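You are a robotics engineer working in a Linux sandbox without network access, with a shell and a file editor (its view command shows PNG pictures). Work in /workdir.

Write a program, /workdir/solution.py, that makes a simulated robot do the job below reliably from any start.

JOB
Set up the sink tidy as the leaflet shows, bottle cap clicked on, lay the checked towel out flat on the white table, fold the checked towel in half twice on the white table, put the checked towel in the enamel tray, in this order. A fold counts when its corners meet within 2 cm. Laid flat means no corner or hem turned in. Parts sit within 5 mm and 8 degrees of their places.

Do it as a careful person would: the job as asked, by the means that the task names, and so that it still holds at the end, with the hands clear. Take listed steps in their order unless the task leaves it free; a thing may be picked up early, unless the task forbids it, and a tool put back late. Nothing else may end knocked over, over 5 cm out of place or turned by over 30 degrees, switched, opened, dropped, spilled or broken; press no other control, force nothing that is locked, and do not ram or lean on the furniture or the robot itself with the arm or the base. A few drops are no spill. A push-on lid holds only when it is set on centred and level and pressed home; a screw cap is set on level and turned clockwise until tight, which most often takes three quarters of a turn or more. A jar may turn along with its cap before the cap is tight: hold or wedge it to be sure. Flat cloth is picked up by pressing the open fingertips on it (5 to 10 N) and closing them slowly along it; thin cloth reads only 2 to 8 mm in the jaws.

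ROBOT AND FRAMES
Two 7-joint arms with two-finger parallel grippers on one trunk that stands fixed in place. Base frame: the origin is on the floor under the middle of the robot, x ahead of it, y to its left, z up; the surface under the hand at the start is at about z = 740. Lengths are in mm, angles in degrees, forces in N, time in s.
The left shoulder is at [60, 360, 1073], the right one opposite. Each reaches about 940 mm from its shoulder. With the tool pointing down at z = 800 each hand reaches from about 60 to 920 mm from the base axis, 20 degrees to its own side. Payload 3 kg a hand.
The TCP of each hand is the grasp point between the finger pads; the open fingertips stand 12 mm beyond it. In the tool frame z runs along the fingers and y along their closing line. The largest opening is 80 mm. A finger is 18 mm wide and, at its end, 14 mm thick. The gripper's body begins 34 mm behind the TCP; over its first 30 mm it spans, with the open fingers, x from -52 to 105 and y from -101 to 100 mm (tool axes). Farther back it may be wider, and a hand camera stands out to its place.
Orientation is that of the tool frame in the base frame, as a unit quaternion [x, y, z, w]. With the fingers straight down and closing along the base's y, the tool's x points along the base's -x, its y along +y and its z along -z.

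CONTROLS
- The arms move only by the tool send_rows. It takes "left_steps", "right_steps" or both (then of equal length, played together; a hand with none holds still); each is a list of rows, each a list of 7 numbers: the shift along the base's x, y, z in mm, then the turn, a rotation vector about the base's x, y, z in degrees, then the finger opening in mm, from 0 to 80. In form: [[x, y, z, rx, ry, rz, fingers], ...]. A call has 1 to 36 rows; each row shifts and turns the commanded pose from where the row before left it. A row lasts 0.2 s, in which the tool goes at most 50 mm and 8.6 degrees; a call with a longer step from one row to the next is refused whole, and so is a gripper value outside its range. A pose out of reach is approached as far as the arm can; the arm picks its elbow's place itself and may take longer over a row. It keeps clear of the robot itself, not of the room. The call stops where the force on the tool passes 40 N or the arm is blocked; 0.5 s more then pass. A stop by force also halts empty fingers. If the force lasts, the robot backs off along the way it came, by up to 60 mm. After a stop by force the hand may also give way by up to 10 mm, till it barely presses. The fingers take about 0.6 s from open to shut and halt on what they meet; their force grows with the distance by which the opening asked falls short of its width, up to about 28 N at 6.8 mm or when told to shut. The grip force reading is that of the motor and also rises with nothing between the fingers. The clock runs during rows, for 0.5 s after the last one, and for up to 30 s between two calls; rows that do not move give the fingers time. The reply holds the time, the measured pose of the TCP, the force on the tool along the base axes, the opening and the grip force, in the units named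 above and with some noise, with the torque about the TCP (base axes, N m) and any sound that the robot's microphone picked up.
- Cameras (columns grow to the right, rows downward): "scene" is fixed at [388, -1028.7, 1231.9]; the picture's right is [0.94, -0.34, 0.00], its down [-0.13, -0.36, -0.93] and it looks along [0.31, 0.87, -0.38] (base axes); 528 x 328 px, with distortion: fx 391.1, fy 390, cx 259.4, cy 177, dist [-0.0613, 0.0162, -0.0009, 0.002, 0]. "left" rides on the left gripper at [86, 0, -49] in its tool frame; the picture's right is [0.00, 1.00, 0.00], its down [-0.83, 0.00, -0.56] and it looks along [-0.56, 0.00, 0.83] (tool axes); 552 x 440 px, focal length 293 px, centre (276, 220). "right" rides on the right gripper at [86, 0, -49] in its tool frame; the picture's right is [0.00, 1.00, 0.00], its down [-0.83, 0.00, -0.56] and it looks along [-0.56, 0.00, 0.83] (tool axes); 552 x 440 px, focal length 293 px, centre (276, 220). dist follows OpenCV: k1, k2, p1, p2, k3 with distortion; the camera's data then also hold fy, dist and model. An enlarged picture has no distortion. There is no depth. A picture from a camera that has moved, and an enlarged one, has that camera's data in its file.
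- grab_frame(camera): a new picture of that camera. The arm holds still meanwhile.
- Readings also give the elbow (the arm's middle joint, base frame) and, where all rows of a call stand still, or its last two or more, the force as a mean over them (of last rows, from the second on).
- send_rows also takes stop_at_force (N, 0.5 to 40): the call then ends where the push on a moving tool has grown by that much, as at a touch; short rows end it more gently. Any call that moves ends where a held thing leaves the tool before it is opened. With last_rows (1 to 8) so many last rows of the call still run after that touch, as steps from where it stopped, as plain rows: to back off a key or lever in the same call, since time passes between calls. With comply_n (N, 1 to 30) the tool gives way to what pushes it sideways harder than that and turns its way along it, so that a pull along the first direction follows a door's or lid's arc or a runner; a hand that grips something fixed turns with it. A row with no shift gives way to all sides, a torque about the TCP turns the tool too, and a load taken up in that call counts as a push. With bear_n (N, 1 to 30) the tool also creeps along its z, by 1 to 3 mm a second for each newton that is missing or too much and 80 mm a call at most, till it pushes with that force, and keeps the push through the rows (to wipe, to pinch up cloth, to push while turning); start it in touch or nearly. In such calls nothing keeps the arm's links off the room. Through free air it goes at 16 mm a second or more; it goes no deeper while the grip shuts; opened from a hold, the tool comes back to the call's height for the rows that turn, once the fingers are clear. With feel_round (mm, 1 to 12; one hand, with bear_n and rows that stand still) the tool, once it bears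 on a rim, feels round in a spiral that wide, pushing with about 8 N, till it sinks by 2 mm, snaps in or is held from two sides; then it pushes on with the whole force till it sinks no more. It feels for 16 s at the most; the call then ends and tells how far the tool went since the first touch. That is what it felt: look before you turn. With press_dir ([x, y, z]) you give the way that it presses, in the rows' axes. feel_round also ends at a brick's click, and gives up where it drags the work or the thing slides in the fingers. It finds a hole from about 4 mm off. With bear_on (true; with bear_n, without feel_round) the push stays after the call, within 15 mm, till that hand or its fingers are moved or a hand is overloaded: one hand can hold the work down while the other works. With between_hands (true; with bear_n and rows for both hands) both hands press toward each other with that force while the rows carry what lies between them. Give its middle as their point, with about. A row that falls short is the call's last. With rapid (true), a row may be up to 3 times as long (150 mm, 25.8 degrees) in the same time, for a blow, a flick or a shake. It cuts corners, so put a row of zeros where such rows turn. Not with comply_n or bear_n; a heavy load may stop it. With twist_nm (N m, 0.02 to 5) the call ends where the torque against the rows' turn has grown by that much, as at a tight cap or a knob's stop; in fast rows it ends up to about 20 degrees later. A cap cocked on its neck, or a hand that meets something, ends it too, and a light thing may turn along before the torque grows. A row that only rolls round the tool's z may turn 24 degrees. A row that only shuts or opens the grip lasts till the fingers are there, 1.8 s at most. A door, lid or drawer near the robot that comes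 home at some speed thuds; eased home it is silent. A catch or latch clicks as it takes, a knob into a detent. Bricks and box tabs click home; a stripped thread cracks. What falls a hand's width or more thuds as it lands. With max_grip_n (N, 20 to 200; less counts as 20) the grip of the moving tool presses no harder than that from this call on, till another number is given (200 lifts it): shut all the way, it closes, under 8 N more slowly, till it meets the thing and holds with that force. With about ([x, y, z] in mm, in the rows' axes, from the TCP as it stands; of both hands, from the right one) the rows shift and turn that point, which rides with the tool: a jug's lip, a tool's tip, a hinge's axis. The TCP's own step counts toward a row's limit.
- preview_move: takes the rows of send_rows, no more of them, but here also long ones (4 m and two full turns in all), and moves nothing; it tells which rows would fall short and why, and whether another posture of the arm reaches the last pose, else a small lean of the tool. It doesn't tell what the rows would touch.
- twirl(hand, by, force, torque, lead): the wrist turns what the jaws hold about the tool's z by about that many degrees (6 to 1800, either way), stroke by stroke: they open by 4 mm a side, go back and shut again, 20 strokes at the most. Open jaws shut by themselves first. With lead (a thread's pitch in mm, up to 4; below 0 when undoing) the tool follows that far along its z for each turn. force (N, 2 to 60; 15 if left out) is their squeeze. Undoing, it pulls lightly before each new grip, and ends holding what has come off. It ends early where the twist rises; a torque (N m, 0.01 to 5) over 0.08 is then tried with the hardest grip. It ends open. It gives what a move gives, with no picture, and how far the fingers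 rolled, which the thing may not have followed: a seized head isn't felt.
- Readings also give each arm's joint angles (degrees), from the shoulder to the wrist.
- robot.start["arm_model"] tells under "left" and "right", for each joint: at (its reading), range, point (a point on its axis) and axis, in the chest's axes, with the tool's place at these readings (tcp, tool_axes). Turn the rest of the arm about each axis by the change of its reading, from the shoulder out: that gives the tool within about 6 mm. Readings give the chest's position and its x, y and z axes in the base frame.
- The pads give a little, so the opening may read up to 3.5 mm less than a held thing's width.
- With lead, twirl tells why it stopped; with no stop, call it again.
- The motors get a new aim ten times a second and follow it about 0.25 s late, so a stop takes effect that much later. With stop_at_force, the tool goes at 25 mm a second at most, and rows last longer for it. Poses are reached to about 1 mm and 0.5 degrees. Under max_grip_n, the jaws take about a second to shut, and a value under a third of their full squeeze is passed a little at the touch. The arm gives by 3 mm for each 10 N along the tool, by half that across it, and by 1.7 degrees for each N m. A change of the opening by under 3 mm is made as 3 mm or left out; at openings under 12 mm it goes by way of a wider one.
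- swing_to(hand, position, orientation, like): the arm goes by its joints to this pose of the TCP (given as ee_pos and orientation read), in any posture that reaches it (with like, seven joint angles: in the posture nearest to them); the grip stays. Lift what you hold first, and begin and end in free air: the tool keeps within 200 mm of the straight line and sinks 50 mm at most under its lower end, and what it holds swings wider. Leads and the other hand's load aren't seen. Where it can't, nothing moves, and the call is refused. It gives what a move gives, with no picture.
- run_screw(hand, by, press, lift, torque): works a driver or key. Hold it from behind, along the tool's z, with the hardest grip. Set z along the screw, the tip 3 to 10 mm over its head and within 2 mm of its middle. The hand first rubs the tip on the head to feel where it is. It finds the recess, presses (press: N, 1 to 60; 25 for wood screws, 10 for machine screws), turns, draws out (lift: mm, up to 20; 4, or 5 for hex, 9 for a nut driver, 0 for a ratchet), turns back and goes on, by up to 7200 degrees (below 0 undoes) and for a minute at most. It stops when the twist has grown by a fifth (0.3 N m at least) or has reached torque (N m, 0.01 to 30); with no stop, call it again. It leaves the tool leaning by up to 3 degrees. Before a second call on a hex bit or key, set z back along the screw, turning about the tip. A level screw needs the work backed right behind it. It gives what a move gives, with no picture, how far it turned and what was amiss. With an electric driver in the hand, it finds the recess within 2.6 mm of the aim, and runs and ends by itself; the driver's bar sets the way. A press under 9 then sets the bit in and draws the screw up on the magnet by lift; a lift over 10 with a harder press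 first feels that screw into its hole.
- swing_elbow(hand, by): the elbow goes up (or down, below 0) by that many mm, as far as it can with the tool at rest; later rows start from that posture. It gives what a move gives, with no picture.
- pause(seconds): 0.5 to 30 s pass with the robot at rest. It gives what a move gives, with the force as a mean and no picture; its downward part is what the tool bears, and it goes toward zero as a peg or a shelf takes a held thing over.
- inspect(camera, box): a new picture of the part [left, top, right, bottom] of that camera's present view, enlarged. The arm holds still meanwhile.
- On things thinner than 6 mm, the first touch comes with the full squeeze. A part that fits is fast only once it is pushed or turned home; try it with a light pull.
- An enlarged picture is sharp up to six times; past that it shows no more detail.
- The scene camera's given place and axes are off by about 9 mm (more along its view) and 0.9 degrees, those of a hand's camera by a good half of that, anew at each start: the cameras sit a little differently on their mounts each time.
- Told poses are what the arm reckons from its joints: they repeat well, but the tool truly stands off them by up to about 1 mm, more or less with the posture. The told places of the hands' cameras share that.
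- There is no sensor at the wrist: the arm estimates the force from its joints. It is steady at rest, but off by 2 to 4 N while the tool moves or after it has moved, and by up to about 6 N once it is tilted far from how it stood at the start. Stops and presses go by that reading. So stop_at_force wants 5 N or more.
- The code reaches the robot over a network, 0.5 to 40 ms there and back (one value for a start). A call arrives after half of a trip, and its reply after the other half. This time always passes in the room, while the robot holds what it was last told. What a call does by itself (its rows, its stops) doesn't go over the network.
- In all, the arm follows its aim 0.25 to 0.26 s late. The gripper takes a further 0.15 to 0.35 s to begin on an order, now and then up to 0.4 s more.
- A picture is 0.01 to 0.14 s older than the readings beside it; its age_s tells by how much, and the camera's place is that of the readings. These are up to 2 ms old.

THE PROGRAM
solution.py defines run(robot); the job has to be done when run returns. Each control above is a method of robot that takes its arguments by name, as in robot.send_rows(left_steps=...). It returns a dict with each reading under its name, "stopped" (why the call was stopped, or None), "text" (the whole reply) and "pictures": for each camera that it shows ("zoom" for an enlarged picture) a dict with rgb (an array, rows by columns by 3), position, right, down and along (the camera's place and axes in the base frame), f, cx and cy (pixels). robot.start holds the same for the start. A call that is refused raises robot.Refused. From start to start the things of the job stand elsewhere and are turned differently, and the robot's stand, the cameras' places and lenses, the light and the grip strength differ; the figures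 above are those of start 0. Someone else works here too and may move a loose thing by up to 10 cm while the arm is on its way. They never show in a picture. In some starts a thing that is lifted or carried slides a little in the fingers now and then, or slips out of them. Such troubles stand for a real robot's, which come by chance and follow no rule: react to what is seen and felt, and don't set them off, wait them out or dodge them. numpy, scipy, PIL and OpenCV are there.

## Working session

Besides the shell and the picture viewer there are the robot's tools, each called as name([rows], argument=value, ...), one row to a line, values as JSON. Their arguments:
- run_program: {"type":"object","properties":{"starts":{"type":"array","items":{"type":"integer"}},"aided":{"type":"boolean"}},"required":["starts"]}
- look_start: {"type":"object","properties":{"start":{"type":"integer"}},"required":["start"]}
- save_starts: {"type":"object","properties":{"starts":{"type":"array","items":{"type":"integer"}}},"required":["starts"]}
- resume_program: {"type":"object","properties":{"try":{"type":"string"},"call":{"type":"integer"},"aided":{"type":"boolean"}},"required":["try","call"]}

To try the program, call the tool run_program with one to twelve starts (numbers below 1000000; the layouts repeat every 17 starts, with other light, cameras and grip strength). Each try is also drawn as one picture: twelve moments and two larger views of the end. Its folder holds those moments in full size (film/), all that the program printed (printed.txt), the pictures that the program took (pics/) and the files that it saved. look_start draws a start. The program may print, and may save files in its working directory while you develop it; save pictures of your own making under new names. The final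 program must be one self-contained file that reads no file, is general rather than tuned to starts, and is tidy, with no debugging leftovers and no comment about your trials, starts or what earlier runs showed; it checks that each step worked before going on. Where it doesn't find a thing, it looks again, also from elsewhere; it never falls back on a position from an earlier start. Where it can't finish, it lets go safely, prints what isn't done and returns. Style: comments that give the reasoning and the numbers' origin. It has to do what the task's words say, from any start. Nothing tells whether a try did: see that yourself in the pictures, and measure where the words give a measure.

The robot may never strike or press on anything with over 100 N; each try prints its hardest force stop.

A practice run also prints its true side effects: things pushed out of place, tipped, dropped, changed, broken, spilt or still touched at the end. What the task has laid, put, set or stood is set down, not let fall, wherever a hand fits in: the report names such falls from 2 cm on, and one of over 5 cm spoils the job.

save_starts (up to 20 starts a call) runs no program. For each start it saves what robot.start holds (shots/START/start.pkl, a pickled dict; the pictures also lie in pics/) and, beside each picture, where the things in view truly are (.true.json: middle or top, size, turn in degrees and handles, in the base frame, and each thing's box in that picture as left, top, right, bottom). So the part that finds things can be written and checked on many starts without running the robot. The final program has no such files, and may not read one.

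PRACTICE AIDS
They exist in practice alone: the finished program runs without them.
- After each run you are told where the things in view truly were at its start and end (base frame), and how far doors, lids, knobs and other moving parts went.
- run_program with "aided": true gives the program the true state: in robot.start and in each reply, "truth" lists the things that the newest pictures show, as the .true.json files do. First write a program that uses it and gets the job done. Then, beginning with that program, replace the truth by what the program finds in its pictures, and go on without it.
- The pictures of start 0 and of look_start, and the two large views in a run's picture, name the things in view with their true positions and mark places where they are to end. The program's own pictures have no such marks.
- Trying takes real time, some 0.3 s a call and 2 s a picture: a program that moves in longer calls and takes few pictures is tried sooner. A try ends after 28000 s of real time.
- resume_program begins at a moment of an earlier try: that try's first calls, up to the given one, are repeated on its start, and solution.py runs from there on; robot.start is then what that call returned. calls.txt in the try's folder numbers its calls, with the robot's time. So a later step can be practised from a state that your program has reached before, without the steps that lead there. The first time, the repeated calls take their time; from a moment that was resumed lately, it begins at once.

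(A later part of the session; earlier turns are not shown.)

```bash
cd /workdir; cat src/c1_shapes.py src/c2_view.py src/c4_cloth.py src/d_plan.py src/z_dbg.py
```

```text
# A thing's place is (x, y, z of its foot, yaw, pitch, roll). Round things are given by their outline
# (radius, height) from the foot up, the others by length, width and height.
PROFILES = {
    'cup': [(26.8, 0), (26.8, 66)],
    'brush': [(19.5, 0), (20, 16), (21, 34), (18, 37), (9, 46), (9, 72), (14.7, 84), (14.5, 95), (11, 100), (4, 101)],
    'bottle': [(26.3, 0), (26.5, 83.5), (10.7, 100), (10.7, 114)],
    'cap': [(14.4, 0), (14.6, 13), (13, 17), (4.5, 19), (4.5, 27)]}
BLOCKS = {'tidy': (156, 110, 32), 'sponge': (84, 22.4, 57.4), 'tray': (232, 316, 26)}
HOLES, HOLE_RADIUS = ((-39, -16), (39, -16)), 28.0
CUP_BORE = 25.7
SLOT, SLOT_SIZE = (0, 36), (88, 25.5)
LEAFLET_LEAN = 0.5  # mm back for each mm up


def axes_of(place):
    return Rotation.from_euler('ZYX', place[3:], degrees=True).as_matrix()


def to_base(place, points):
    return points @ axes_of(place).T + place[:3]


def to_own(place, points):
    return (points - place[:3]) @ axes_of(place)


def grid(xs, ys, zs):
    return np.array(np.meshgrid(xs, ys, zs)).reshape(3, -1).T


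def circle(count):
    return heading(np.arange(count) * 360 / count).T


def distance_to(name, place, points):
    """Signed distances of points from a thing."""
    x, y, up = np.moveaxis(to_own(place, points), -1, 0)
    if name in PROFILES:
        outline = np.array(PROFILES[name], float)
        chain = np.vstack([[0, 0], outline, [0, outline[-1, 1]]])
        out = np.hypot(x, y)
        gaps = []
        for (r, h), (dr, dh) in zip(chain, np.diff(chain, axis=0)):
            share = np.clip(((out - r) * dr + (up - h) * dh) / (dr * dr + dh * dh), 0, 1)
            gaps.append(np.hypot(out - r - share * dr, up - h - share * dh))
        inside = out < np.interp(up, outline[:, 1], outline[:, 0], left=0, right=0)
        return np.min(gaps, axis=0) * np.where(inside, -1, 1)
    if name == 'leaflet':  # its place is the middle of its lower edge; an A3 sheet
        beyond = np.array([np.abs(x) - 210, (LEAFLET_LEAN * up - y) * 0.9, up - 265])
    else:
        length, width, top = BLOCKS[name]
        beyond = np.array([np.abs(x) - length / 2, np.abs(y) - width / 2, np.abs(up - top / 2) - top / 2])
    return np.linalg.norm(np.maximum(beyond, 0), axis=0) + np.minimum(beyond.max(axis=0), 0)


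def line_edge(start, end, margin):
    """Rows of (point, direction) along a straight edge, its ends left out."""
    start, end = np.array(start, float), np.array(end, float)
    length = np.linalg.norm(end - start)
    way = (end - start) / length
    return [np.r_[start + s * way, way] for s in np.arange(margin, length - margin + 0.1, max(3, length / 40))]


def ring_edge(middle, radius, height, directions):
    return [np.r_[middle + radius * d, height, -d[1], d[0], 0] for d in directions]


def frame_edges(middle, size, height):
    corners = [np.r_[np.add(middle, np.multiply(size, sign) / 2), height]
               for sign in ((-1, -1), (1, -1), (1, 1), (-1, 1))]
    return [row for k in range(4) for row in line_edge(corners[k - 1], corners[k], 4)]


def block_outline(size, eye, margin):
    """The edges of a box between a face that the eye sees and one that it does not."""
    middle, half = np.array([0, 0, size[2] / 2]), np.array(size) / 2
    rows = []
    for along, a, b in ((0, 1, 2), (1, 2, 0), (2, 0, 1)):
        for sign_a, sign_b in ((-1, -1), (-1, 1), (1, -1), (1, 1)):
            if (sign_a * (eye - middle)[a] > half[a]) != (sign_b * (eye - middle)[b] > half[b]):
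                ends = np.tile(half, (2, 1))
                ends[:, [a, b]] *= sign_a, sign_b
                ends[0, along] *= -1
                rows += line_edge(*(ends + middle), margin)
    return rows


def round_outline(profile, eye):
    """Where the lines of sight graze a turned thing: on its flanks, and on the rings where flanks meet."""
    outline = np.array(profile, float)
    steps = np.diff(outline, axis=0)
    normals = np.vstack([[0, -1], [unit(np.array([dh, -dr])) for dr, dh in steps], [0, 1]])
    rows = []
    for start, step, (out, up) in zip(outline, steps, normals[1:]):
        count = int(np.ceil(np.linalg.norm(step) / 4))
        for radius, height in start + np.outer((np.arange(count) + 0.5) / count, step):
            cosine = (radius - up * (eye[2] - height) / out) / max(np.hypot(*eye[:2]), 1e-6)
            for side in (-1, 1) if abs(cosine) < 1 else ():
                d = heading(bearing(eye) + side * np.degrees(np.arccos(cosine)))
                rows.append(np.r_[radius * d, height, unit(np.r_[step[0] * d, step[1]])])
    for k, (radius, height) in enumerate(outline):
        around = circle(int(radius * 2.2))
        seen = [out * (around @ eye[:2] - radius) + up * (eye[2] - height) > 0 for out, up in normals[k:k + 2]]
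        if normals[k + 1, 1] > normals[k, 1]:
            rows += ring_edge(np.zeros(2), radius, height, around[seen[0] != seen[1]])
    return rows


def edges_of(name, eye):
    """Rows of (point, direction), in the thing's frame, of the edges that show from the eye."""
    if name == 'tidy':
        length, width, top = BLOCKS[name]
        rows = frame_edges((0, 0), (length, width), top) + frame_edges(SLOT, SLOT_SIZE, top)
        rows += [row for hole in HOLES for row in ring_edge(np.array(hole), HOLE_RADIUS, top, circle(48))]
    elif name in BLOCKS:
        rows = block_outline(BLOCKS[name], eye, 25 if name == 'tray' else 5)
    else:
        rows = round_outline(PROFILES[name], eye)
    if name == 'cup':  # the rim's inner edge shows far better than its outer one
        top = PROFILES[name][-1][1]
        rows = [row for row in rows if row[2] < top] + ring_edge(np.zeros(2), CUP_BORE, top, circle(60))
    return np.array(rows)
class View:
    """A picture of a hand's camera."""

    def __init__(self, picture, opening, mount):
        self.rgb = picture['rgb'].astype(np.float32)
        self.focal, self.centre = picture['f'], np.array([picture['cx'], picture['cy']]) - 0.5
        self.told_eye = np.array(picture['position'], float)
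        self.told_axes = np.array([picture['right'], picture['down'], picture['along']], float).T
        self.tone = np.log(cv2.GaussianBlur(self.rgb, (0, 0), 0.7) + 40)
        self.colours = {}
        self.correct(mount)
        self.free = self.outside_fingers(opening)

    def correct(self, mount):
        """The mount is the camera's true shift (mm) and turn (degrees) from its told place, in its own axes."""
        self.eye = self.told_eye + self.told_axes @ mount[:3]
        self.axes = self.told_axes @ Rotation.from_rotvec(mount[3:], degrees=True).as_matrix()

    def project(self, points):
        seen = (points - self.eye) @ self.axes
        return seen[..., :2] / np.maximum(seen[..., 2:], 1) * self.focal + self.centre

    def rays(self, pixels):
        return np.c_[(pixels - self.centre) / self.focal, np.ones(len(pixels))] @ self.axes.T

    def outside_fingers(self, opening):
        free = np.ones(self.rgb.shape[:2], np.float32)
        free[:3] = free[-3:] = free[:, :3] = free[:, -3:] = 0
        for side in (-1, 1):
            finger = np.vstack([grid([-11, 11], side * (opening / 2 + np.array([-1.5, 17])), [13, -12]),
                                grid([-14, 14], side * (opening / 2 + np.array([6, 42])), [-36])])
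            hull = self.project(((finger - CAMERA_AT) @ CAMERA_AXES) @ self.told_axes.T + self.told_eye)
            cv2.fillConvexPoly(free, cv2.convexHull(hull.astype(np.int32)), 0)
        return free

    def shows(self, points, things):
        """Which points are in the picture, and hidden neither by the fingers nor by the things."""
        shown = sample(self.free, self.project(points)[None])[0] > 0.99
        toward = self.eye - points
        toward /= np.linalg.norm(toward, axis=1, keepdims=True)
        sight = points[:, None] + toward[:, None] * np.arange(7, 150, 5)[:, None]
        for name, (place, margin) in things.items():
            shown &= distance_to(name, place, sight).min(axis=1) > margin
        return shown

    def colour(self, name):
        """How much each pixel has the named colour (0 to 1), with the table taken as white."""
        if name not in self.colours:
            smooth = cv2.GaussianBlur(self.rgb, (0, 0), 0.6)
            bright = smooth.sum(axis=2)
            white = np.median(smooth[bright >= np.percentile(bright, 70)], axis=0)
            red, green, blue = np.moveaxis(smooth / white, -1, 0)
            total = red + green + blue + 0.08
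            excess = {'red': np.minimum(red - green - 0.13 * total, red - green - 2 * (green - blue)) / total * 8,
                      'blue': ((blue - red) / total - 0.04) * 20}[name]
            self.colours[name] = np.clip(excess + 0.5, 0, 1).astype(np.float32)
        return self.colours[name]

    def contrast(self, pixels, normals):
        """How sharply the colour changes across the normals, at the pixels."""
        return np.linalg.norm(sample(self.tone, pixels + 0.6 * normals) - sample(self.tone, pixels - 0.6 * normals),
                              axis=-1)


def sample(image, pixels):
    pixels = pixels.astype(np.float32)
    return cv2.remap(image, pixels[..., 0], pixels[..., 1], cv2.INTER_LINEAR)


def match_edges(view, name, place, others, span):
    """Pairs the thing's edge points with the picture's edges. A wide span looks for one shift of the whole
    outline, a narrow one searches across each edge. Gives rows of (own point, pixel, normal, contrast)."""
    edges = edges_of(name, to_own(place, view.eye))
    points = to_base(place, edges[:, :3])
    shown = view.shows(points, {**{other: (at, 2.0) for other, at in others.items()}, name: (place, -0.8)})
    if shown.sum() < 8:
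        return np.empty((0, 8))
    edges, points = edges[shown], points[shown]
    pixels = view.project(points)
    along = view.project(points + edges[:, 3:] @ axes_of(place).T) - pixels
    along /= np.linalg.norm(along, axis=1, keepdims=True) + 1e-9
    normals = along[:, ::-1] * [1, -1]
    if span > 6:
        shifts = grid(*[np.arange(-span, span + 1)] * 2, [0])[:, :2]
        score = np.sqrt(view.contrast(pixels[:, None] + shifts, normals[:, None])).mean(axis=0)
        return np.c_[edges[:, :3], pixels + shifts[score.argmax()], normals, np.ones(len(pixels))]
    offsets = np.arange(-span - 0.5, span + 0.6, 0.5)
    across = pixels[:, None] + offsets[:, None] * normals[:, None]
    contrast = sum(view.contrast(across + k * along[:, None], normals[:, None]) for k in (-1.2, 0, 1.2)) / 3
    before, at, after = contrast[:, :-2], contrast[:, 1:-1], contrast[:, 2:]
    peaks = np.where((at > before) & (at >= after), at * np.exp(-(offsets[1:-1] / span) ** 2), 0)
    best = np.arange(len(peaks)), peaks.argmax(axis=1)
    fine = 0.25 * (before - after)[best] / np.minimum((before - 2 * at + after)[best], -1e-6)
    found = pixels + (offsets[1:-1][best[1]] + np.clip(fine, -0.3, 0.3))[:, None] * normals
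    return np.c_[edges[:, :3], found, normals, np.where(peaks[best] > 0, at[best], 0)]


def fit(name, place, views, others, free, spans=(9, 4, 2.5, 2), mount=None):
    """Fits the free components of a thing's place to the edges in the views, and the camera's mount if one
    is given (it is changed in place). Gives the place and the share of the outline that was met."""
    place, free = place.copy(), list(free)
    for span in spans:
        matches = [match_edges(view, name, place, others, span) for view in views]
        weights = np.minimum(np.concatenate(matches)[:, 7] / 0.25, 1)
        if len(weights) < 15:
            return place, 0.0
        first = place[free]

        def misses(values):
            place[free] = values[:len(free)]
            if mount is not None:
                mount[:] = values[len(free):]
                for view in views:
                    view.correct(mount)
            return np.concatenate([((view.project(to_base(place, m[:, :3])) - m[:, 3:5]) * m[:, 5:7]).sum(axis=1)
                                   for view, m in zip(views, matches)])

        def cost(values):
            miss = misses(values)
            # The small terms hold what the pictures leave open; mounts are off by about 3 mm and 0.3 degrees.
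            return np.r_[weights * miss / (1 + (miss / (0.25 * span)) ** 2) ** 0.25,
                         (values[:len(free)] - first) * 0.02,
                         values[len(free):] / np.repeat([3, 0.3], 3) if mount is not None else []]

        miss = misses(least_squares(cost, np.r_[first, mount if mount is not None else []], max_nfev=15).x)
    return place, float(np.mean((np.abs(miss) < 1.3) & (weights > 0.25)))
class Cloth:
    """The towel's outline on the table, as a map with one cell for each mm."""
    ORIGIN, SHAPE = np.array([150, -450]), (900, 1250)

    def __init__(self, view, height=2):
        cells = np.dstack([*(np.indices(self.SHAPE) + self.ORIGIN[:, None, None]), np.full(self.SHAPE, TABLE + height)])
        pixels = view.project(cells)
        self.seen = sample(view.free, pixels) > 0.99
        red = ((sample(view.colour('red'), pixels) > 0.5) & self.seen).astype(np.uint8)
        red = cv2.morphologyEx(red, cv2.MORPH_OPEN, np.ones((3, 3), np.uint8))
        # The pale stripes between the red checks are 12 mm wide.
        whole = cv2.morphologyEx(red, cv2.MORPH_CLOSE, cv2.getStructuringElement(cv2.MORPH_ELLIPSE, (31, 31)))
        outlines = cv2.findContours(whole, cv2.RETR_EXTERNAL, cv2.CHAIN_APPROX_NONE)[0]
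        self.mask = np.zeros(self.SHAPE, np.uint8)
        self.area = 0
        if outlines:
            outline = max(outlines, key=cv2.contourArea)
            cv2.fillPoly(self.mask, [outline], 1)
            self.area = int(self.mask.sum())
            self.outline = (outline[:, 0, ::-1] + self.ORIGIN).astype(float)
            self.middle = np.array(ndimage.center_of_mass(self.mask)) + self.ORIGIN
            count, _, stats, centres = cv2.connectedComponentsWithStats(red & self.mask)
            self.checks = count - 1
            self.squares = centres[(stats[:, 4] > 640) & (stats[:, 4] < 1050), ::-1] + self.ORIGIN
            self.whole = self.seen[cv2.dilate(self.mask, np.ones((7, 7), np.uint8)) > 0].all()
            self.turn = wrap(-cv2.minAreaRect(outline)[2], 0, 90)
            self.ahead, self.left = heading(self.turn), heading(self.turn + 90)
            self.size = np.ptp(self.outline @ np.c_[self.ahead, self.left], axis=0)

    def corner(self, ahead, left):
        """The corner on the far (1) or near (-1), and the left (1) or right (-1) side."""
        return self.outline[np.argmax(self.outline @ (ahead * self.ahead + left * self.left))]

    def covers(self, points):
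        cells = np.clip(np.round(points - self.ORIGIN).astype(int), 0, np.subtract(self.SHAPE, 1))
        return self.mask[cells[..., 0], cells[..., 1]] > 0

    def edge(self, near, outward):
        """How far the cloth reaches beyond a point near its edge (below 0: it ends before the point)."""
        steps = np.arange(-70, 70)
        on = self.covers(near + np.outer(steps, outward))
        return steps[on][-1] if on.any() else steps[0]

    def spot_along(self, near, outward, opening, inset=10):
        """Where fingers that close along the edge stand with both tips on the cloth."""
        along = np.array([-outward[1], outward[0]])
        reach = min(self.edge(near + side * (opening / 2 + 2) * along, outward) for side in (-1, 0, 1))
        return near + (reach - inset) * outward


PITCH = 40.0


def weave(cloth, seed):
    """Numbers the whole checks by (row, column), going from neighbour to neighbour from the one nearest to seed."""
    squares = cloth.squares
    found = {(0, 0): np.linalg.norm(squares - seed, axis=1).argmin()}
    queue = [(0, 0)]
    for row, column in queue:
        for step in ((1, 0), (-1, 0), (0, 1), (0, -1)):
            guess = squares[found[row, column]] + PITCH * (step[0] * cloth.ahead + step[1] * cloth.left)
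            miss = np.linalg.norm(squares - guess, axis=1)
            cell = row + step[0], column + step[1]
            if miss.min() < 11 and cell not in found and miss.argmin() not in found.values():
                found[cell] = miss.argmin()
                queue.append(cell)
    cells = np.array(list(found)) - np.min(list(found), axis=0)
    net = np.full((*cells.max(axis=0) + 1, 2), np.nan)
    net[cells[:, 0], cells[:, 1]] = squares[list(found.values())]
    return net
def hand_points(opening):
    """Points on the lower side of the fingers, the body, the camera and the wrist, in the tool frame."""
    half = opening / 2
    return np.vstack([
        grid([-9, 0, 9], [-half - 14, -half, half, half + 14], [12]),
        grid([-10, 10], [-half - 26, half + 26], [-14]),
        grid(np.linspace(-42, 36, 7), np.linspace(-101, 101, 17), [-34]),
        grid([-52, 36], np.linspace(-104, 104, 9), [-64, -110]),
        grid(np.linspace(48, 105, 6), [-20, 0, 20], [-34, -64]),
        *[np.c_[62 * circle(12), np.full(12, z)] for z in (-150, -200, -250)]])


def clearance(poses, points, things):
    """The least distance of tool-frame points from the things, for each of the poses."""
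    poses = np.atleast_2d(poses)
    turned = (Rotation.from_euler('ZYX', poses[:, 3:], degrees=True) * FINGERS_DOWN).as_matrix()
    placed = np.einsum('nij,pj->npi', turned, points) + poses[:, None, :3]
    return np.min([placed[..., 2].min(axis=1) * 0 + 999] + [distance_to(name, place, placed).min(axis=1) for name, place in things.items()], axis=0)


def in_reach(hand, at):
    """The elbow must be neither stretched nor folded up, and the last joint off its stops."""
    return 250 < np.linalg.norm(wrist_of(hand, at)) < 704 and abs(at[3] - middle_yaw(hand, at)) < 160


def leaned(hand, at):
    """The pose, with the fingers tipped toward or away from the shoulder as far as reaching it takes."""
    turn = heading(bearing(at[:2] - SHOULDER[hand]) - at[3])
    for lean in sorted(range(-40, 41, 4), key=abs):
        tipped = at + np.r_[0, 0, 0, 0, -lean * turn[0], lean * turn[1]]
        if in_reach(hand, tipped):
            return tipped
    return at


def viewpoint(hand, target, distance, yaw, pitches, things):
    """A pose whose camera has the target in the middle of the part of its picture that is above the fingers."""
    sight = CAMERA_AT + distance * CAMERA_AXES @ unit(np.array([0, -0.22, 1]))
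    for pitch in pitches:
        at = pose((0, 0), 0, yaw, pitch)
        at[:3] = target - attitude(at).apply(sight)
        if in_reach(hand, at) and clearance(at, hand_points(80), things)[0] > 18:
            return at
    return None
import pickle
def log(*a):
    with open('log.txt', 'a') as f: print(*a, file=f)
class Dbg:
    n = 0
def snap(rig, cam, name=''):
    rep = rig.call('grab_frame', camera=cam)
    Dbg.n += 1
    if name: pickle.dump({'pic': rep['pictures'][cam], 'truth': rep.get('truth'), 'state': {k: v for k, v in rig.state.items() if k not in ('pictures', 'arm_model')}}, open(f'{Dbg.n:03d}_{name}.pkl', 'wb'))
    return rep['pictures'][cam]
TRUTH = {}
def truth(rig):
    TRUTH.update({t['name']: t for t in rig.state.get('truth') or []})
    return TRUTH
def tw(rig, tag=''):
    t = truth(rig)['checked towel']
    log(f"  [{rig.state['time_s']:.0f}] towel {tag}", np.array(t['own_corners']).astype(int).tolist(), t['top_z'], t['lies_open'])
    return np.array(t['own_corners'])
def say(rig, tag, hands=HANDS):
    log(f"[{rig.state['time_s']:.0f}] {tag}:", '; '.join(f"{h[0]} p={rig.measured(h)[:3].round(1).tolist()} F={rig.force(h).tolist()} w={rig.width(h)}" for h in hands))
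def rect(c, s, yaw):
    u, v = heading(yaw), heading(yaw + 90)
    return np.array([np.array(c[:2]) + i * s[0] / 2 * u + j * s[1] / 2 * v for i, j in ((-1, -1), (1, -1), (1, 1), (-1, 1))])
def near_far(c):
    c = c[:, :2]; o = np.argsort(c[:, 0]); n = c[o[:2]]; f = c[o[2:]]
    n = n[np.argsort(n[:, 1])]; f = f[np.argsort(f[:, 1])]
    return n[0], f[0], f[1], n[1]
```

```bash
cd /workdir; cat dev/h0.py dev/h3.py dev/lib.py dev/pk.py dev/res.sh
```

```text
NAMES = {'tidy': 'sink tidy', 'sponge': 'dish sponge', 'cup': 'brush cup', 'brush': 'pot brush', 'bottle': 'soap bottle', 'cap': 'bottle cap', 'tray': 'enamel tray', 'leaflet': 'sink tidy leaflet'}
W = {}
def see(rig, hand, tag):
    view = View(snap(rig, hand, tag), rig.width(hand), MOUNT[hand])
    for k, n in NAMES.items():
        for t in rig.state['truth']:
            if t['name'] != n: continue
            p = np.array([*t['centre'][:2], t['foot_top_z'][0], t['yaw'], 0, 0], float)
            if k == 'leaflet': p[:2] -= 96 * heading(p[3] + 90)
            if k in W and np.linalg.norm(p[:2] - W[k][:2]) > 6 and not tag.startswith(k): log('   MOVED', k, W[k], p, tag)
            if t['tilt'] > 2: log('   TILT', k, t['tilt'], tag)
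            W[k] = p
    truth(rig)
    return view
MOUNT = {h: np.zeros(6) for h in HANDS}
SEAT = {'sponge': (0, 36, 6), 'cup': (-39, -16, 6), 'brush': (-39, -16, 10), 'bottle': (39, -16, 6), 'cap': (39, -16, 106)}
GRIP = {'sponge': (54, 45, 36), 'cup': (62, 76, 64), 'brush': (90, 56, 44), 'bottle': (112, 48, 40), 'cap': (16, 54, 44)}
ENTRY = {'sponge': 32, 'cup': 32, 'brush': 72, 'bottle': 32, 'cap': 120}
def seat(name):
    t = W['tidy']; x, y, z = SEAT[name]
    return np.r_[t[:2] + x * heading(t[3]) + y * heading(t[3] + 90), TABLE + z, t[3], 0, 0]
def others(*names): return {k: v for k, v in W.items() if k not in names}
def plan(name):
    h = 'right'; src, dst = W[name], seat(name); height, wide, narrow = GRIP[name]
    flat = name == 'sponge'
    def best(place, opening, yaws, rolls, pitch, along):
        xy = place[:2] + along * heading(place[3]); mid = middle_yaw(h, xy)
        P = np.array([pose(xy, place[2] + height, wrap(place[3] + y, mid), pitch, r) for y in yaws for r in rolls])
        c = np.minimum(clearance(P, hand_points(opening), others(name)), 16)
        ok = np.array([in_reach(h, p) and in_reach(h, p + [0, 0, 130, 0, 0, 0]) for p in P])
        off = np.abs(P[:, 3] - mid)
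        s = np.where(ok, c, -999) - np.abs(P[:, 3] - mid + 30) / 60 - np.maximum(off - 145, 0) / 3 - np.abs(P[:, 5]) / 4
        if flat: s -= np.abs(wrap(P[:, 3] - place[3], 0, 180)) / 5
        return s.max(), P[s.argmax()], c[s.argmax()]
    plans = []
    around = np.arange(0, 360, 10)
    for pitch in (0, 12, -12, 22, 32):
        for along in (0, -22, 22) if flat else (0,):
            for yaw in (0, 180) if flat else around if name == 'bottle' else (None,):
                if yaw is None: a, b = best(src, wide, around, [0], pitch, 0), best(dst, narrow, around, [0], pitch, 0)
                else:
                    a = best(src, wide, yaw + np.array([0, -10, 10, -20, 20] if flat else [0]), (0, -9, 9, -18, 18) if flat else [0], pitch, along)
                    b = best(dst, narrow, [yaw], [0], pitch, along)
                plans.append((min(a[0], b[0]) + 0.2 * max(a[0], b[0]) - abs(pitch) * 0.2 - abs(along) / 8, a[1], b[1], a[2], b[2], along))
    best = max(plans, key=lambda p: p[0])
    log('  plan', name, np.round(best[1]), np.round(best[2]), np.round(best[3:], 1))
    return best[1:3]
def travel(rig, hand, goal, load=None, skip=(), step=45):
    start = rig.aim[hand]; pts = hand_points(max(rig.grip[hand], 40))
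    if load is not None: pts = np.vstack([pts, load])
    for z in np.arange(max(start[2], goal[2]), 1200, 15):
        a, b = start.copy(), goal.copy(); a[2] = b[2] = z
        way = np.linspace(a, b, 14)
        if clearance(way[1:-1], pts, others(*skip)).min() > (6 if load is not None else 20): break
    return rig.move({hand: a, 'step': step}, {hand: b, 'step': step}, {hand: goal, 'step': step})
def orbit(rig, hand, target, distance, count, tag, pitches=(0, 15, -12, 30, 42), spread=135):
    c = [viewpoint(hand, target, distance, y, pitches, W) for y in middle_yaw(hand, target) + np.arange(-spread, spread + 1, 15)]
    c = [p for p in c if p is not None]
    idx = np.unique(np.linspace(0, len(c) - 1, count).round().astype(int))
    if abs(c[-1][3] - rig.aim[hand][3]) < abs(c[0][3] - rig.aim[hand][3]): idx = idx[::-1]
    rig.grip[hand] = 80; views = []
    for i in idx: travel(rig, hand, c[i]); rig.unwind(hand); views.append(see(rig, hand, tag))
    return views
def assemble(rig):
    h = 'right'
    V = orbit(rig, h, W['tidy'][:3] + [0, 0, 32], 240, 4, 'tidy_orbit'); fit('tidy', W['tidy'], V, others('tidy'), (0, 1, 3), (16, 9, 4, 2.5, 2, 2), MOUNT[h])
    for name in SEAT:
        orbit(rig, h, W[name][:3] + [0, 0, 40], 230, 3, name + '_orbit', (-12, 0, 15, 30, 42) if name == 'bottle' else (0, 15, -12, 30, 42), 120)
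        A, B = plan(name); height, wide, narrow = GRIP[name]
        rig.grip[h] = wide
        travel(rig, h, A + [0, 0, 70, 0, 0, 0]); see(rig, h, name + '_hover')
        if np.linalg.norm(W[name][:2] - A[:2]) > 2:
            A, B = plan(name); travel(rig, h, A + [0, 0, 70, 0, 0, 0])
        rig.move({h: A + [0, 0, 20, 0, 0, 0], 'step': 25}, {h: A, 'step': 10}); see(rig, h, name + '_open')
        rig.jaws([h], [19 if name == 'sponge' else 0]); say(rig, name + ' gripped', [h]); see(rig, h, name + '_shut')
        r = PROFILES[name][0][0] if name in PROFILES else 0
        foot = np.array([[*(r * heading(a)), 0] for a in range(0, 360, 30)]) if r else grid([-42, 0, 42], [-12, 12], [0]) @ Rotation.from_euler('z', W['tidy'][3], degrees=True).as_matrix().T
        load = attitude(B).inv().apply(foot + np.r_[seat(name)[:2] - B[:2], -height])
        if A[5]: rig.go(h, A + [0, 0, 25, 0, 0, 0], 15)
        over = B.copy(); over[2] = TABLE + ENTRY[name] + 9 + height
        travel(rig, h, over, load, (name,), 30); see(rig, h, name + '_over'); say(rig, 'over', [h])
        err = seat(name) - W[name]; log('   error', err[:2].round(1), round(wrap(err[3])), 'z', W[name][2] - rig.aim[h][2] + height)
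        if np.abs(err[:2]).max() > 1.2: B[:2] += err[:2]; over[:2] += err[:2]; rig.go(h, over)
        if name == 'cap':
            rig.go(h, B - [0, 0, 12, 0, 0, 0], 2, stop_at_force=8); say(rig, 'touch', [h])
            st = rig.shift([h], (0, 0, -14), 1.5, stop_at_force=28); say(rig, 'pressed', [h]); log(rig.state['text'][-300:])
        else:
            rig.go(h, B - [0, 0, 3, 0, 0, 0], 4, stop_at_force=8); say(rig, f'in (want {B[2]})', [h])
        see(rig, h, name + '_in')
        rig.jaws([h], [narrow]); rig.go(h, np.r_[rig.aim[h][:2], 945, rig.aim[h][3:]]); see(rig, h, name + '_done')
        err = seat(name) - W[name]; log('   SEATED', name, err[:3].round(1).tolist(), round(wrap(err[3])))
        if np.abs(err[:3]).max() > 3: print('BAD', name, err[:3].round())

def bear(rig, spots, force, layers=1):
    """spots: hand -> pose; goes down and presses"""
    hands = list(spots)
    at = lambda z: {h: np.r_[spots[h][:2], z, spots[h][3:]] for h in hands}
    rig.move(at(820), {**at(795), 'step': 13})
    zero = {h: rig.force(h)[2] for h in hands}
    rig.move({**at(754 + 2 * layers), 'step': 11})
    done = set(); hist = []
    for k in range(14):
        lack = {h: force - (rig.force(h)[2] - zero[h]) for h in hands}; hist.append([round(float(force - v), 1) for h, v in lack.items()])
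        done |= {h for h in hands if lack[h] < 0.5}
        if len(done) == len(hands): break
        rig.move({h: rig.aim[h] - np.r_[0, 0, np.clip((lack[h] + 0.5) / 3.8, 0.6, 2.5), 0, 0, 0] for h in hands if h not in done})
    log('   bear', hist[-2:], [round(rig.aim[h][2], 1) for h in hands], [rig.state[h + '_torque'] for h in hands])
    return {h: rig.aim[h][2] for h in hands}
def approach(rig, spots, opening):
    rig.grip.update({h: opening for h in spots})
    if 'right' in spots: rig.go('right', leaned('right', np.r_[spots['right'][:2], 980, spots['right'][3:]])); rig.unwind('right')
    else: rig.go('right', pose((480, -380), 1060, 45))
    rig.move({h: np.r_[rig.aim[h][:2], max(rig.aim[h][2], 940), rig.aim[h][3:]] for h in spots}, {h: leaned(h, np.r_[g[:2], 940, g[3:]]) for h, g in spots.items()})
    for h in spots: rig.unwind(h)
def take(rig, spots, opening, force, tag, layers=1, inward=None):
    approach(rig, spots, opening); hands = list(spots)
    for k in range(3):
        z = bear(rig, spots, force, layers)
        rig.jaws(hands, [0], max_grip_n=20)
        rig.move({**{h: rig.aim[h] + [0, 0, 20, 0, 0, 0] for h in hands}, 'step': 10}, max_grip_n=200)
        log('   held', tag, [rig.width(h) for h in hands])
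        miss = [h for h in hands if rig.width(h) <= 0.9]
        if not miss: return z
        print('miss', tag, end='; ')
        rig.shift(hands, (0, 0, -16), 9); rig.jaws(hands, [opening])
        for h in miss: spots[h][:2] += 7 * unit(inward - spots[h][:2])
        rig.shift(hands, (0, 0, 60))
    raise GiveUp('miss ' + tag)
def up(rig, hands): rig.shift(hands, (0, 0, 30), 15); rig.shift(hands, (0, 0, 150))
def to_z(rig, z, gap, step=4): rig.move({**{h: np.r_[rig.aim[h][:2], z[h] + gap, rig.aim[h][3:]] for h in z}, 'step': step})
def overview(rig, xy, name, height=2, distance=470):
    rig.grip.update(left=80, right=80)
    rig.go('left', pose((440, 620), 1020, -45))
    rig.unwind('right'); goal = viewpoint('right', np.r_[xy, TABLE], distance, 180, (22, 14, 30, 6), {}); rig.go('right', goal)
    if np.abs(rig.aim['right'] - goal).max() > 5:
        rig.call('swing_to', hand='right', position=goal[:3].tolist(), orientation=attitude(goal).as_quat().tolist(), like=upright_joints('right', goal).tolist()); rig.aim['right'] = goal
    for h in HANDS: rig.unwind(h)
    c = Cloth(see(rig, 'right', name), height); t = tw(rig, name)
    log('   cloth', c.area, c.checks, c.whole, c.size.round(), round(c.turn), [c.corner(*s).tolist() for s in ((-1, -1), (1, -1), (1, 1), (-1, 1))])
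    return c, t
def state(c): t = TRUTH['checked towel']; return f"{t['lies_open']} z{t['top_z']:.0f} a{c.area // 1000} n{c.checks}"
def spread4(t): return round(max(np.linalg.norm(a - b) for a in t for b in t))
def slide(rig, to):
    t = W['tray']; p = t[:2] + 116 * heading(t[3]); h = 'left'; rig.grip[h] = 24
    travel(rig, h, pose(p, 900, t[3] + 90)); rig.unwind(h)
    rig.move({h: pose(p, 800, t[3] + 90)}, {h: pose(p, 766, t[3] + 90), 'step': 17})
    rig.jaws([h], [0]); rig.shift([h], (*(to - t[:2]), 0), 22)
    rig.jaws([h], [24]); rig.shift([h], (0, 0, 200)); see(rig, h, ''); log('   tray', W['tray'], to, t[3])
def pair(xy, z, half, turn, step, roll=0, pitch=0):
    d = half * heading(turn)
    return {'left': leaned('left', pose(xy + d, z, turn - 180, pitch, -roll)), 'right': leaned('right', pose(xy - d, z, turn, pitch, roll)), 'step': step}
SIDES = (('left', 1), ('right', -1))
def far_spots(c, flap): return {h: pose(c.spot_along(c.corner(1, side) - flap * c.ahead, side * c.left, 40), 750, c.turn - side * 90) for h, side in SIDES}
def draw_near(rig, c):
    G = far_spots(c, 26)
    need = next(d for d in range(0, 300, 5) if all(in_reach(h, G[h] - [d - 12, 0, 0, 0, 0, 0]) for h in G))
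    if need <= 12: return False
    p = (c.corner(-1, 1) + c.corner(-1, -1)) / 2 + 60 * c.ahead; h = 'right'
    approach(rig, {h: pose(p, 760, c.turn)}, 70)
    rig.move({h: pose(p, 810, c.turn)}, {h: pose(p, 760, c.turn), 'step': 15}); rig.jaws([h], [0], max_grip_n=20)
    rig.move({h: pose(p - [need + 5, 0], 766, c.turn), 'step': 15}); print('near', need, rig.width(h), end=' '); rig.jaws([h], [60], max_grip_n=200); up(rig, [h])
    return True
def spread(rig, c, hem, yc, V, front):
    """the far hem ends at x = hem"""
    flap = V['flap']; G = far_spots(c, flap)
    z = take(rig, G, 40, 7, 'corner', 1, c.middle)
    half = max(170, np.linalg.norm(G['left'][:2] - G['right'][:2]) / 2 - 10)
    two = lambda x, z, step: pair(np.array([x, yc]), z, half, 90, step)
    rig.shift(HANDS, (-20, 0, 50), 20)
    first, stop = front - 15, hem - flap
    rig.move(two(560, 1120, 30)); half = 205; rig.move(two(560, 1120, 12), stop_at_force=10)
    pull = lambda: (rig.force('right')[1] - rig.force('left')[1]) / 2
    hist = []
    for half in range(220, 256, 5):
        rig.move(two(560, 1120, 5)); hist.append(round(float(pull()), 1))
        if hist[-1] - min(hist) > 3: break
    log('   stretch', half, hist); half -= 4; rev = V['rev']
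    rig.move(two(first, 1110, 25), two(first, 1030, 20), two(stop - 100, 825, 22), two(stop, 762 + rev, 12), two(stop - rev, 759, 6))
    to_z(rig, z, V['gap']); rig.jaws(HANDS, [44], max_grip_n=20)
    if V['pull']: rig.shift(HANDS, (V['pull'], 0, 0), 8)
    up(rig, HANDS)
def smooth(rig, c, end, way, wide=5, inset=13):
    G = {h: leaned(h, pose(c.corner(end, side) - inset * end * c.ahead - 14 * side * c.left, 750, 0 if end > 0 else -side * 90)) for h, side in SIDES}
    approach(rig, G, 0); bear(rig, G, 4)
    rig.move({**{h: rig.aim[h] + np.r_[way * end * c.ahead + side * wide * c.left, 0, 0, 0, 0] for h, side in SIDES}, 'step': 8})
    up(rig, HANDS)
def release(rig, z, kind, v):
    if kind == 'push': to_z(rig, z, 12); rig.jaws(HANDS, [24]); rig.shift(HANDS, (*(18 * v), 4), 8)
    if kind == 'wipe': to_z(rig, z, 12); rig.jaws(HANDS, [40]); rig.shift(HANDS, (*(65 * v), 4), 8)
    if kind == 'open': to_z(rig, z, 10); rig.jaws(HANDS, [80])
    up(rig, HANDS)
def rel(t, b): return ((t - t.mean(0))[:, :2] @ np.c_[heading(b), heading(b + 90)]).round().astype(int).tolist()
def jog(rig, h, edge, push, way, overlap, force, layers=1):
    """edge: point on the overhanging edge; push: unit vector inward"""
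    yaw = wrap(bearing(push), middle_yaw(h, edge) + (30 if h == 'left' else -30), 180)
    G = {h: pose(edge + (overlap - 9) * push, 752, yaw)}
    if h == 'right': rig.go('left', pose((440, 620), 1020, -45))
    approach(rig, G, 0); bear(rig, G, force, layers); see(rig, h, 'jog')
    rig.shift([h], (*(way * push), 0), 3); see(rig, h, 'jogged'); up(rig, [h])
def offs(t): return (t[3] - t[0])[:2].astype(int).tolist(), (t[2] - t[1])[:2].astype(int).tolist()
def towel(rig, V):
    front = TRUTH['white table']['top'][0] - 365; near = np.clip(380, front + 35, front + 60)
    left = max([rect(W['tidy'], (156, 110), W['tidy'][3])[:, 1].max()] + [W[k][1] + 30 for k in SEAT])
    yc = max(left + 345, 100)
    home = W['tray'].copy()
    rig.go('left', pose((480, 420), 1080, 0))
    views = orbit(rig, 'right', W['tidy'][:3] + [0, 0, 32], 240, 4, ''); fit('tidy', W['tidy'], views, others('tidy'), (0, 1, 3), (16, 9, 4, 2.5, 2, 2), MOUNT['right'])
    rig.go('right', pose((480, -380), 1060, 45))
    need = yc + 290 - rect(home, (235, 320), home[3])[:, 1].min()
    if need > 0: slide(rig, home[:2] + [0, need])
    c, t = overview(rig, np.array(TRUTH['checked towel']['corners']).mean(0)[:2], 'pleated')
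    if draw_near(rig, c): c, t = overview(rig, c.middle - [60, 0], 'pleated')
    mid = np.array([near + 172, yc])
    spread(rig, c, near + 320, yc, V, front)
    c, t = overview(rig, mid, 'pass'); print('pass', state(c), end='; ')
    for end, way in V['drags']:
        smooth(rig, c, end, way, 5, 13)
        c, t = overview(rig, c.middle + [end * way, 0], 'drag'); print('drag', state(c), [round(np.linalg.norm(t[i] - t[i - 1])) for i in range(4)], end='; ')
    print()
    if c.area < 160000: return
    f, n = (c.corner(1, 1) + c.corner(1, -1)) / 2, (c.corner(-1, 1) + c.corner(-1, -1)) / 2
    u = unit(f - n); a = bearing(u); f, n = c.spot_along(f, u, 50), c.spot_along(n, -u, 50)
    log('   middles', f.round(1), n.round(1), (t[1] + t[2])[:2] / 2, (t[0] + t[3])[:2] / 2)
    half = np.linalg.norm(f - n) / 2; m = (f + n) / 2
    z = take(rig, {'left': pose(f, 870, a - 180), 'right': pose(n, 870, a)}, 50, 9, 'middle1', 1, m)
    x = max(front + 215, 560); y0 = yc - 150; row = lambda y, z, step: pair(np.array([x, y]), z, half, 0, step)
    rig.move(pair(m, 830, half, a, 15), pair(m, 1030, half, a, 20), row(y0 - 25, 1030, 15)); snap(rig, 'scene'); t = tw(rig, 'hang1'); print('hang', t[3] - t[0], t[2] - t[1], end=' ')
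    rig.move(row(y0 - 20, 1005, 12), row(y0 + 20, 985, 12), row(y0 + 205, 790, 15), row(y0 + 245, 768, 8))
    release(rig, z, 'push', heading(90))
    look = lambda name: overview(rig, np.array([x, y0 + 128]), name, 3, 450)
    c, t = look('fold1'); print('FOLD1', offs(t), state(c))
    if c.area < 70000: return
    for k in range(2):
        t = t.astype(float); u = unit(t[1, :2] - t[0, :2]); v = np.array([-u[1], u[0]]); skew = (t[3] - t[0] + t[2] - t[1])[:2] @ u / 2
        if skew > 6:
            p = t[0, :2] + 30 * v; t0 = t
            jog(rig, 'right', p - c.edge(p, -u) * u, u, skew - 2, V['overlap'], V['jf']); c, t = look('jog1'); print('  jog', V['overlap'], V['jf'], offs(t), 'bottom', (t - t0)[2:, :2].ravel().astype(int), end='')
        near_o, far_o = (t[3] - t[0])[:2] @ v, (t[2] - t[1])[:2] @ v
        if max(near_o, far_o) > 9:
            p = t[1, :2] - 35 * u if far_o > near_o else t[0, :2] + 35 * u; t0 = t
            jog(rig, 'right', p - c.edge(p, -v) * v, v, max(near_o, far_o) - 3, V['overlap'], V['jf']); c, t = look('jog2'); print('  hem', offs(t), 'bottom', (t - t0)[2:, :2].ravel().astype(int), end='')
    print()
    l, r = (c.corner(1, 1) + c.corner(-1, 1)) / 2, (t[0] + t[1])[:2] / 2
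    v = unit(l - r); u = heading(bearing(v) - 90); l, r = l + V['off'][0] * u, r + V['off'][1] * u; v = unit(l - r); a = bearing(v)
    l = c.spot_along(l, v, 80, 20); r = c.spot_along(r, -v, 80, 16)
    half = np.linalg.norm(l - r) / 2; m = (l + r) / 2
    z = take(rig, {'left': pose(l, 870, a - 180), 'right': pose(r, 870, a)}, 80, V['f2'], 'middle2', 2, m)
    last = np.array([max(front + 110, 500), max(left + 220, 40)]); v = heading(180); R = V['roll']; low = max(775, 748 + 101 * np.sin(np.radians(R)) - 34 * np.cos(np.radians(R)))
    row = lambda s, z, step, roll=-R: pair(last + s * v, z, half, 90, step, roll)
    rig.move(pair(m, 830, half, a, 15), pair(m, 950, half, a, 20), row(-200, 950, 18, 0)); snap(rig, 'scene', 'hang2'); t = tw(rig, 'hang2'); print('hang', rel(t, 90), t[:, 2] - t[:, 2].min(), end=' ')
    rig.go('left', row(-200, 950, 18)['left']) if 0 else rig.move(row(-200, 950, 18))
    rig.move(row(-195, 900, 12), row(-150, 875, 12), row(-75, low + 20, 13), row(-30, low, 8)); snap(rig, 'scene', 'laid2'); t = tw(rig, 'laid2'); print('laid', rel(t, 90), end=' ')
    if R < 25: release(rig, z, 'push', v)
    else: rig.jaws(HANDS, [30]); rig.shift(HANDS, (*(55 * v), 6), 8); rig.move(row(40, 950, 30, 0))
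    c, t = overview(rig, last - 70 * v, 'fold2', 6, 340); print('FOLD2', R, V['off'], spread4(t), rel(t, 90), state(c))
    if spread4(t) > 45: return
    rig.go('right', pose((480, -380), 1060, 45))
    h = 'left'; b = home[3] + 90; w = heading(b + 90); goal = home[:2] - 225 * w; goal[0] = max(goal[0], front + 160)
    G = {h: pose(c.middle, 870, c.turn)}; approach(rig, G, 80); bear(rig, G, 6, 4)
    rig.go(h, pose(c.middle + [25, 0], rig.aim[h][2], b - 90), 4); rig.go(h, pose(goal, rig.aim[h][2], b - 90), 14); up(rig, [h])
    c, t = overview(rig, goal, 'turned', 6, 340); print('turned', spread4(t), rel(t, b), end=' ')
    rig.go('right', pose((480, -380), 1060, 45))
    if need > 0: slide(rig, home[:2])
    u = heading(c.turn); w = heading(c.turn + 90); p = c.middle + 86 * w; p = p + c.edge(p, w) * w
    pin = V['pin']; G = {h: pose(p - pin * w + 30 * w, 870, c.turn, 0, 4)}
    approach(rig, G, 60); z = bear(rig, G, 8, 4); see(rig, h, 'pinned')
    steps = [[*(-3 * w), 0, 0, 0, 0, 60.0 - 6 * k] for k in range(1, 11)]
    rig.call('send_rows', left_steps=[[float(x) for x in r] for r in steps] + [[0.0] * 7] * 3); rig.aim[h][:2] -= 30 * w; rig.grip[h] = 0
    rig.shift([h], (0, 0, 45), 10); see(rig, h, 'regrip'); print('regrip', pin, rig.width(h), spread4(tw(rig, 'regrip')), end=' ')
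    t = W['tray']; b = t[3] + 90; v = heading(b + 90)
    rig.move({h: pose(t[:2] - 117 * v, 815, b), 'step': 12}, {h: pose(t[:2] + 55 * v, 810, b), 'step': 12}, {h: pose(t[:2] + 80 * v, 776, b), 'step': 8})
    snap(rig, 'scene', 'hang3'); rig.jaws([h], [36]); up(rig, [h])
    rig.go(h, viewpoint(h, t[:3], 340, 0, (20, 12, 4), {})); c = Cloth(see(rig, h, 'loaded'), 8); t = tw(rig, 'loaded'); print('LOADED', spread4(t), rel(t, b), state(c))
TIDYX = [501, 646, 609, 547, 568, 578, 513, 502, 617, 607, 581, 556, 569, 422, 651, 461, 671]
ORDER = [1, 4, 7, 12, 13, 15, 0, 3, 6, 8, 9, 11, 16, 2, 5, 10, 14]
def run(robot):
    rig = Rig(robot); truth(rig)
    try:
        rig.move({'left': pose((540, 380), 1120, 0, 20), 'right': pose((520, -340), 1120, 0, 20)})
        see(rig, 'right', ''); see(rig, 'left', '')
        rig.move({'left': pose((660, 260), 1100, 0, 12), 'right': pose((680, -340), 1100, 0, 12)})
        see(rig, 'right', ''); see(rig, 'left', '')
        k = ORDER.index(TIDYX.index(int(W['tidy'][0])))
        roll, off = ((45, (0, 0)), (0, (13, 13)), (60, (0, 0)), (45, (0, 0)))[k // 2 % 4]
        V = dict(roll=roll, off=off, f2=16, pin=(30, 40)[k % 2], overlap=(5, 8)[k % 2], jf=3, flap=26, rev=22, gap=2, pull=0, drags=[(1, 50)])
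        towel(rig, V)
    except GiveUp as e: print('GAVE UP', e)
import glob,pickle,os,sys,time
for f in ['a_head']+[os.path.basename(g)[:-3] for g in sorted(glob.glob('/workdir/src/c*.py'))]:
    exec(compile(open(f'/workdir/src/{f}.py').read(),f,'exec'))
np.set_printoptions(precision=2,suppress=True,linewidth=170)
NAMES = {'tidy': 'sink tidy', 'sponge': 'dish sponge', 'cup': 'brush cup', 'brush': 'pot brush', 'bottle': 'soap bottle', 'cap': 'bottle cap', 'tray': 'enamel tray', 'leaflet': 'sink tidy leaflet'}
def load(pat, mounts=None):
    out=[]
    for f in sorted(glob.glob(pat)):
        d=pickle.load(open(f,'rb')); s=d['state']
        h=min(HANDS,key=lambda h:np.linalg.norm(np.subtract(s[h+'_ee_pos'],d['pic']['position'])))
        v=View(d['pic'],s[h+'_grip_width'],mounts[h] if mounts else np.zeros(6)); v.hand=h; v.file=f; v.state=s; v.T={}; v.truth={t['name']:t for t in d['truth'] or []}
        for k,n in NAMES.items():
            t=v.truth.get(n)
            if t:
                p=np.array([*t['centre'][:2],t['foot_top_z'][0],t['yaw'],0,0],float)
                if k=='leaflet': p[:2]-=96*heading(p[3]+90)
                v.T[k]=p
        out.append(v)
    return out
def draw(v,name,place,others={},zoom=3,size=130):
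    e=edges_of(name,to_own(place,v.eye)); P=to_base(place,e[:,:3]); sh=v.shows(P,{**{o:(a,2.0) for o,a in others.items()},name:(place,-0.8)})
    p=v.project(P); c=(p.min(0)+p.max(0))/2-size/2
    M=np.array([[zoom,0,-c[0]*zoom],[0,zoom,-c[1]*zoom]])
    im=cv2.warpAffine(np.ascontiguousarray((v.rgb*(0.6+0.4*v.free[...,None]))[:,:,::-1]).astype(np.uint8),M,(int(size*zoom),)*2,flags=cv2.INTER_CUBIC)
    for q,s in zip((p-c)*zoom,sh):
        if s: cv2.circle(im,tuple(np.round(q).astype(int)),1,(255,0,255),-1)
    return im
def show(ims,cols):
    ims=list(ims)
    while len(ims)%cols: ims.append(ims[0]*0)
    cv2.imwrite('/workdir/tmp/a.png',np.vstack([np.hstack(ims[i:i+cols]) for i in range(0,len(ims),cols)]))
def mounts_of(run):
    f=run+'/mounts.npy'
    if os.path.exists(f): return dict(zip(HANDS,np.load(f)))
    M={}
    for h,n in (('left','tray'),('right','tidy')):
        V=load(f'{run}/*_{n}_orbit.pkl'); M[h]=np.zeros(6)
        if not V: continue
        T={}; [T.update(v.T) for v in V]
        t0=time.process_time()
        p,q=fit(n,T[n]+[2,-2,0,1,0,0],V,{k:T[k] for k in T if k!=n},(0,1,3),(16,9,4,2.5,2,2),M[h])
        print(run,n,len(V),'err',(p-T[n])[[0,1,3]],'q',round(q,2),'mount',M[h],round(time.process_time()-t0,1))
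    np.save(f,[M[h] for h in HANDS]); return M
import sys,glob,pickle,cv2,numpy as np,os
# usage: pk.py cols scale glob...
cols=int(sys.argv[1]); sc=float(sys.argv[2]); ims=[]
for g in sys.argv[3:]:
  for f in sorted(glob.glob(g)):
    im=pickle.load(open(f,'rb'))['pic']['rgb'][:,:,::-1] if f.endswith('pkl') else cv2.imread(f)
    c=np.zeros((440,552,3),np.uint8); h,w=min(440,im.shape[0]),min(552,im.shape[1]); c[:h,:w]=im[:h,:w]
    c=cv2.resize(c,None,fx=sc,fy=sc,interpolation=cv2.INTER_AREA if sc<1 else cv2.INTER_CUBIC)
    cv2.putText(c,f.split('/')[1][4:]+' '+os.path.basename(f)[:-4],(5,14),0,0.45,(0,255,255),1); ims.append(c)
while len(ims)%cols: ims.append(ims[0]*0)
cv2.imwrite('tmp/a.png',np.vstack([np.hstack(ims[i:i+cols]) for i in range(0,len(ims),cols)]))
#!/bin/sh
grep -E "STOP|SHORT|refused" runs/$1_start*/log.txt | sed 's/runs.\(...\)_start//; s/.log.txt//' | cut -c1-${2:-170}
```

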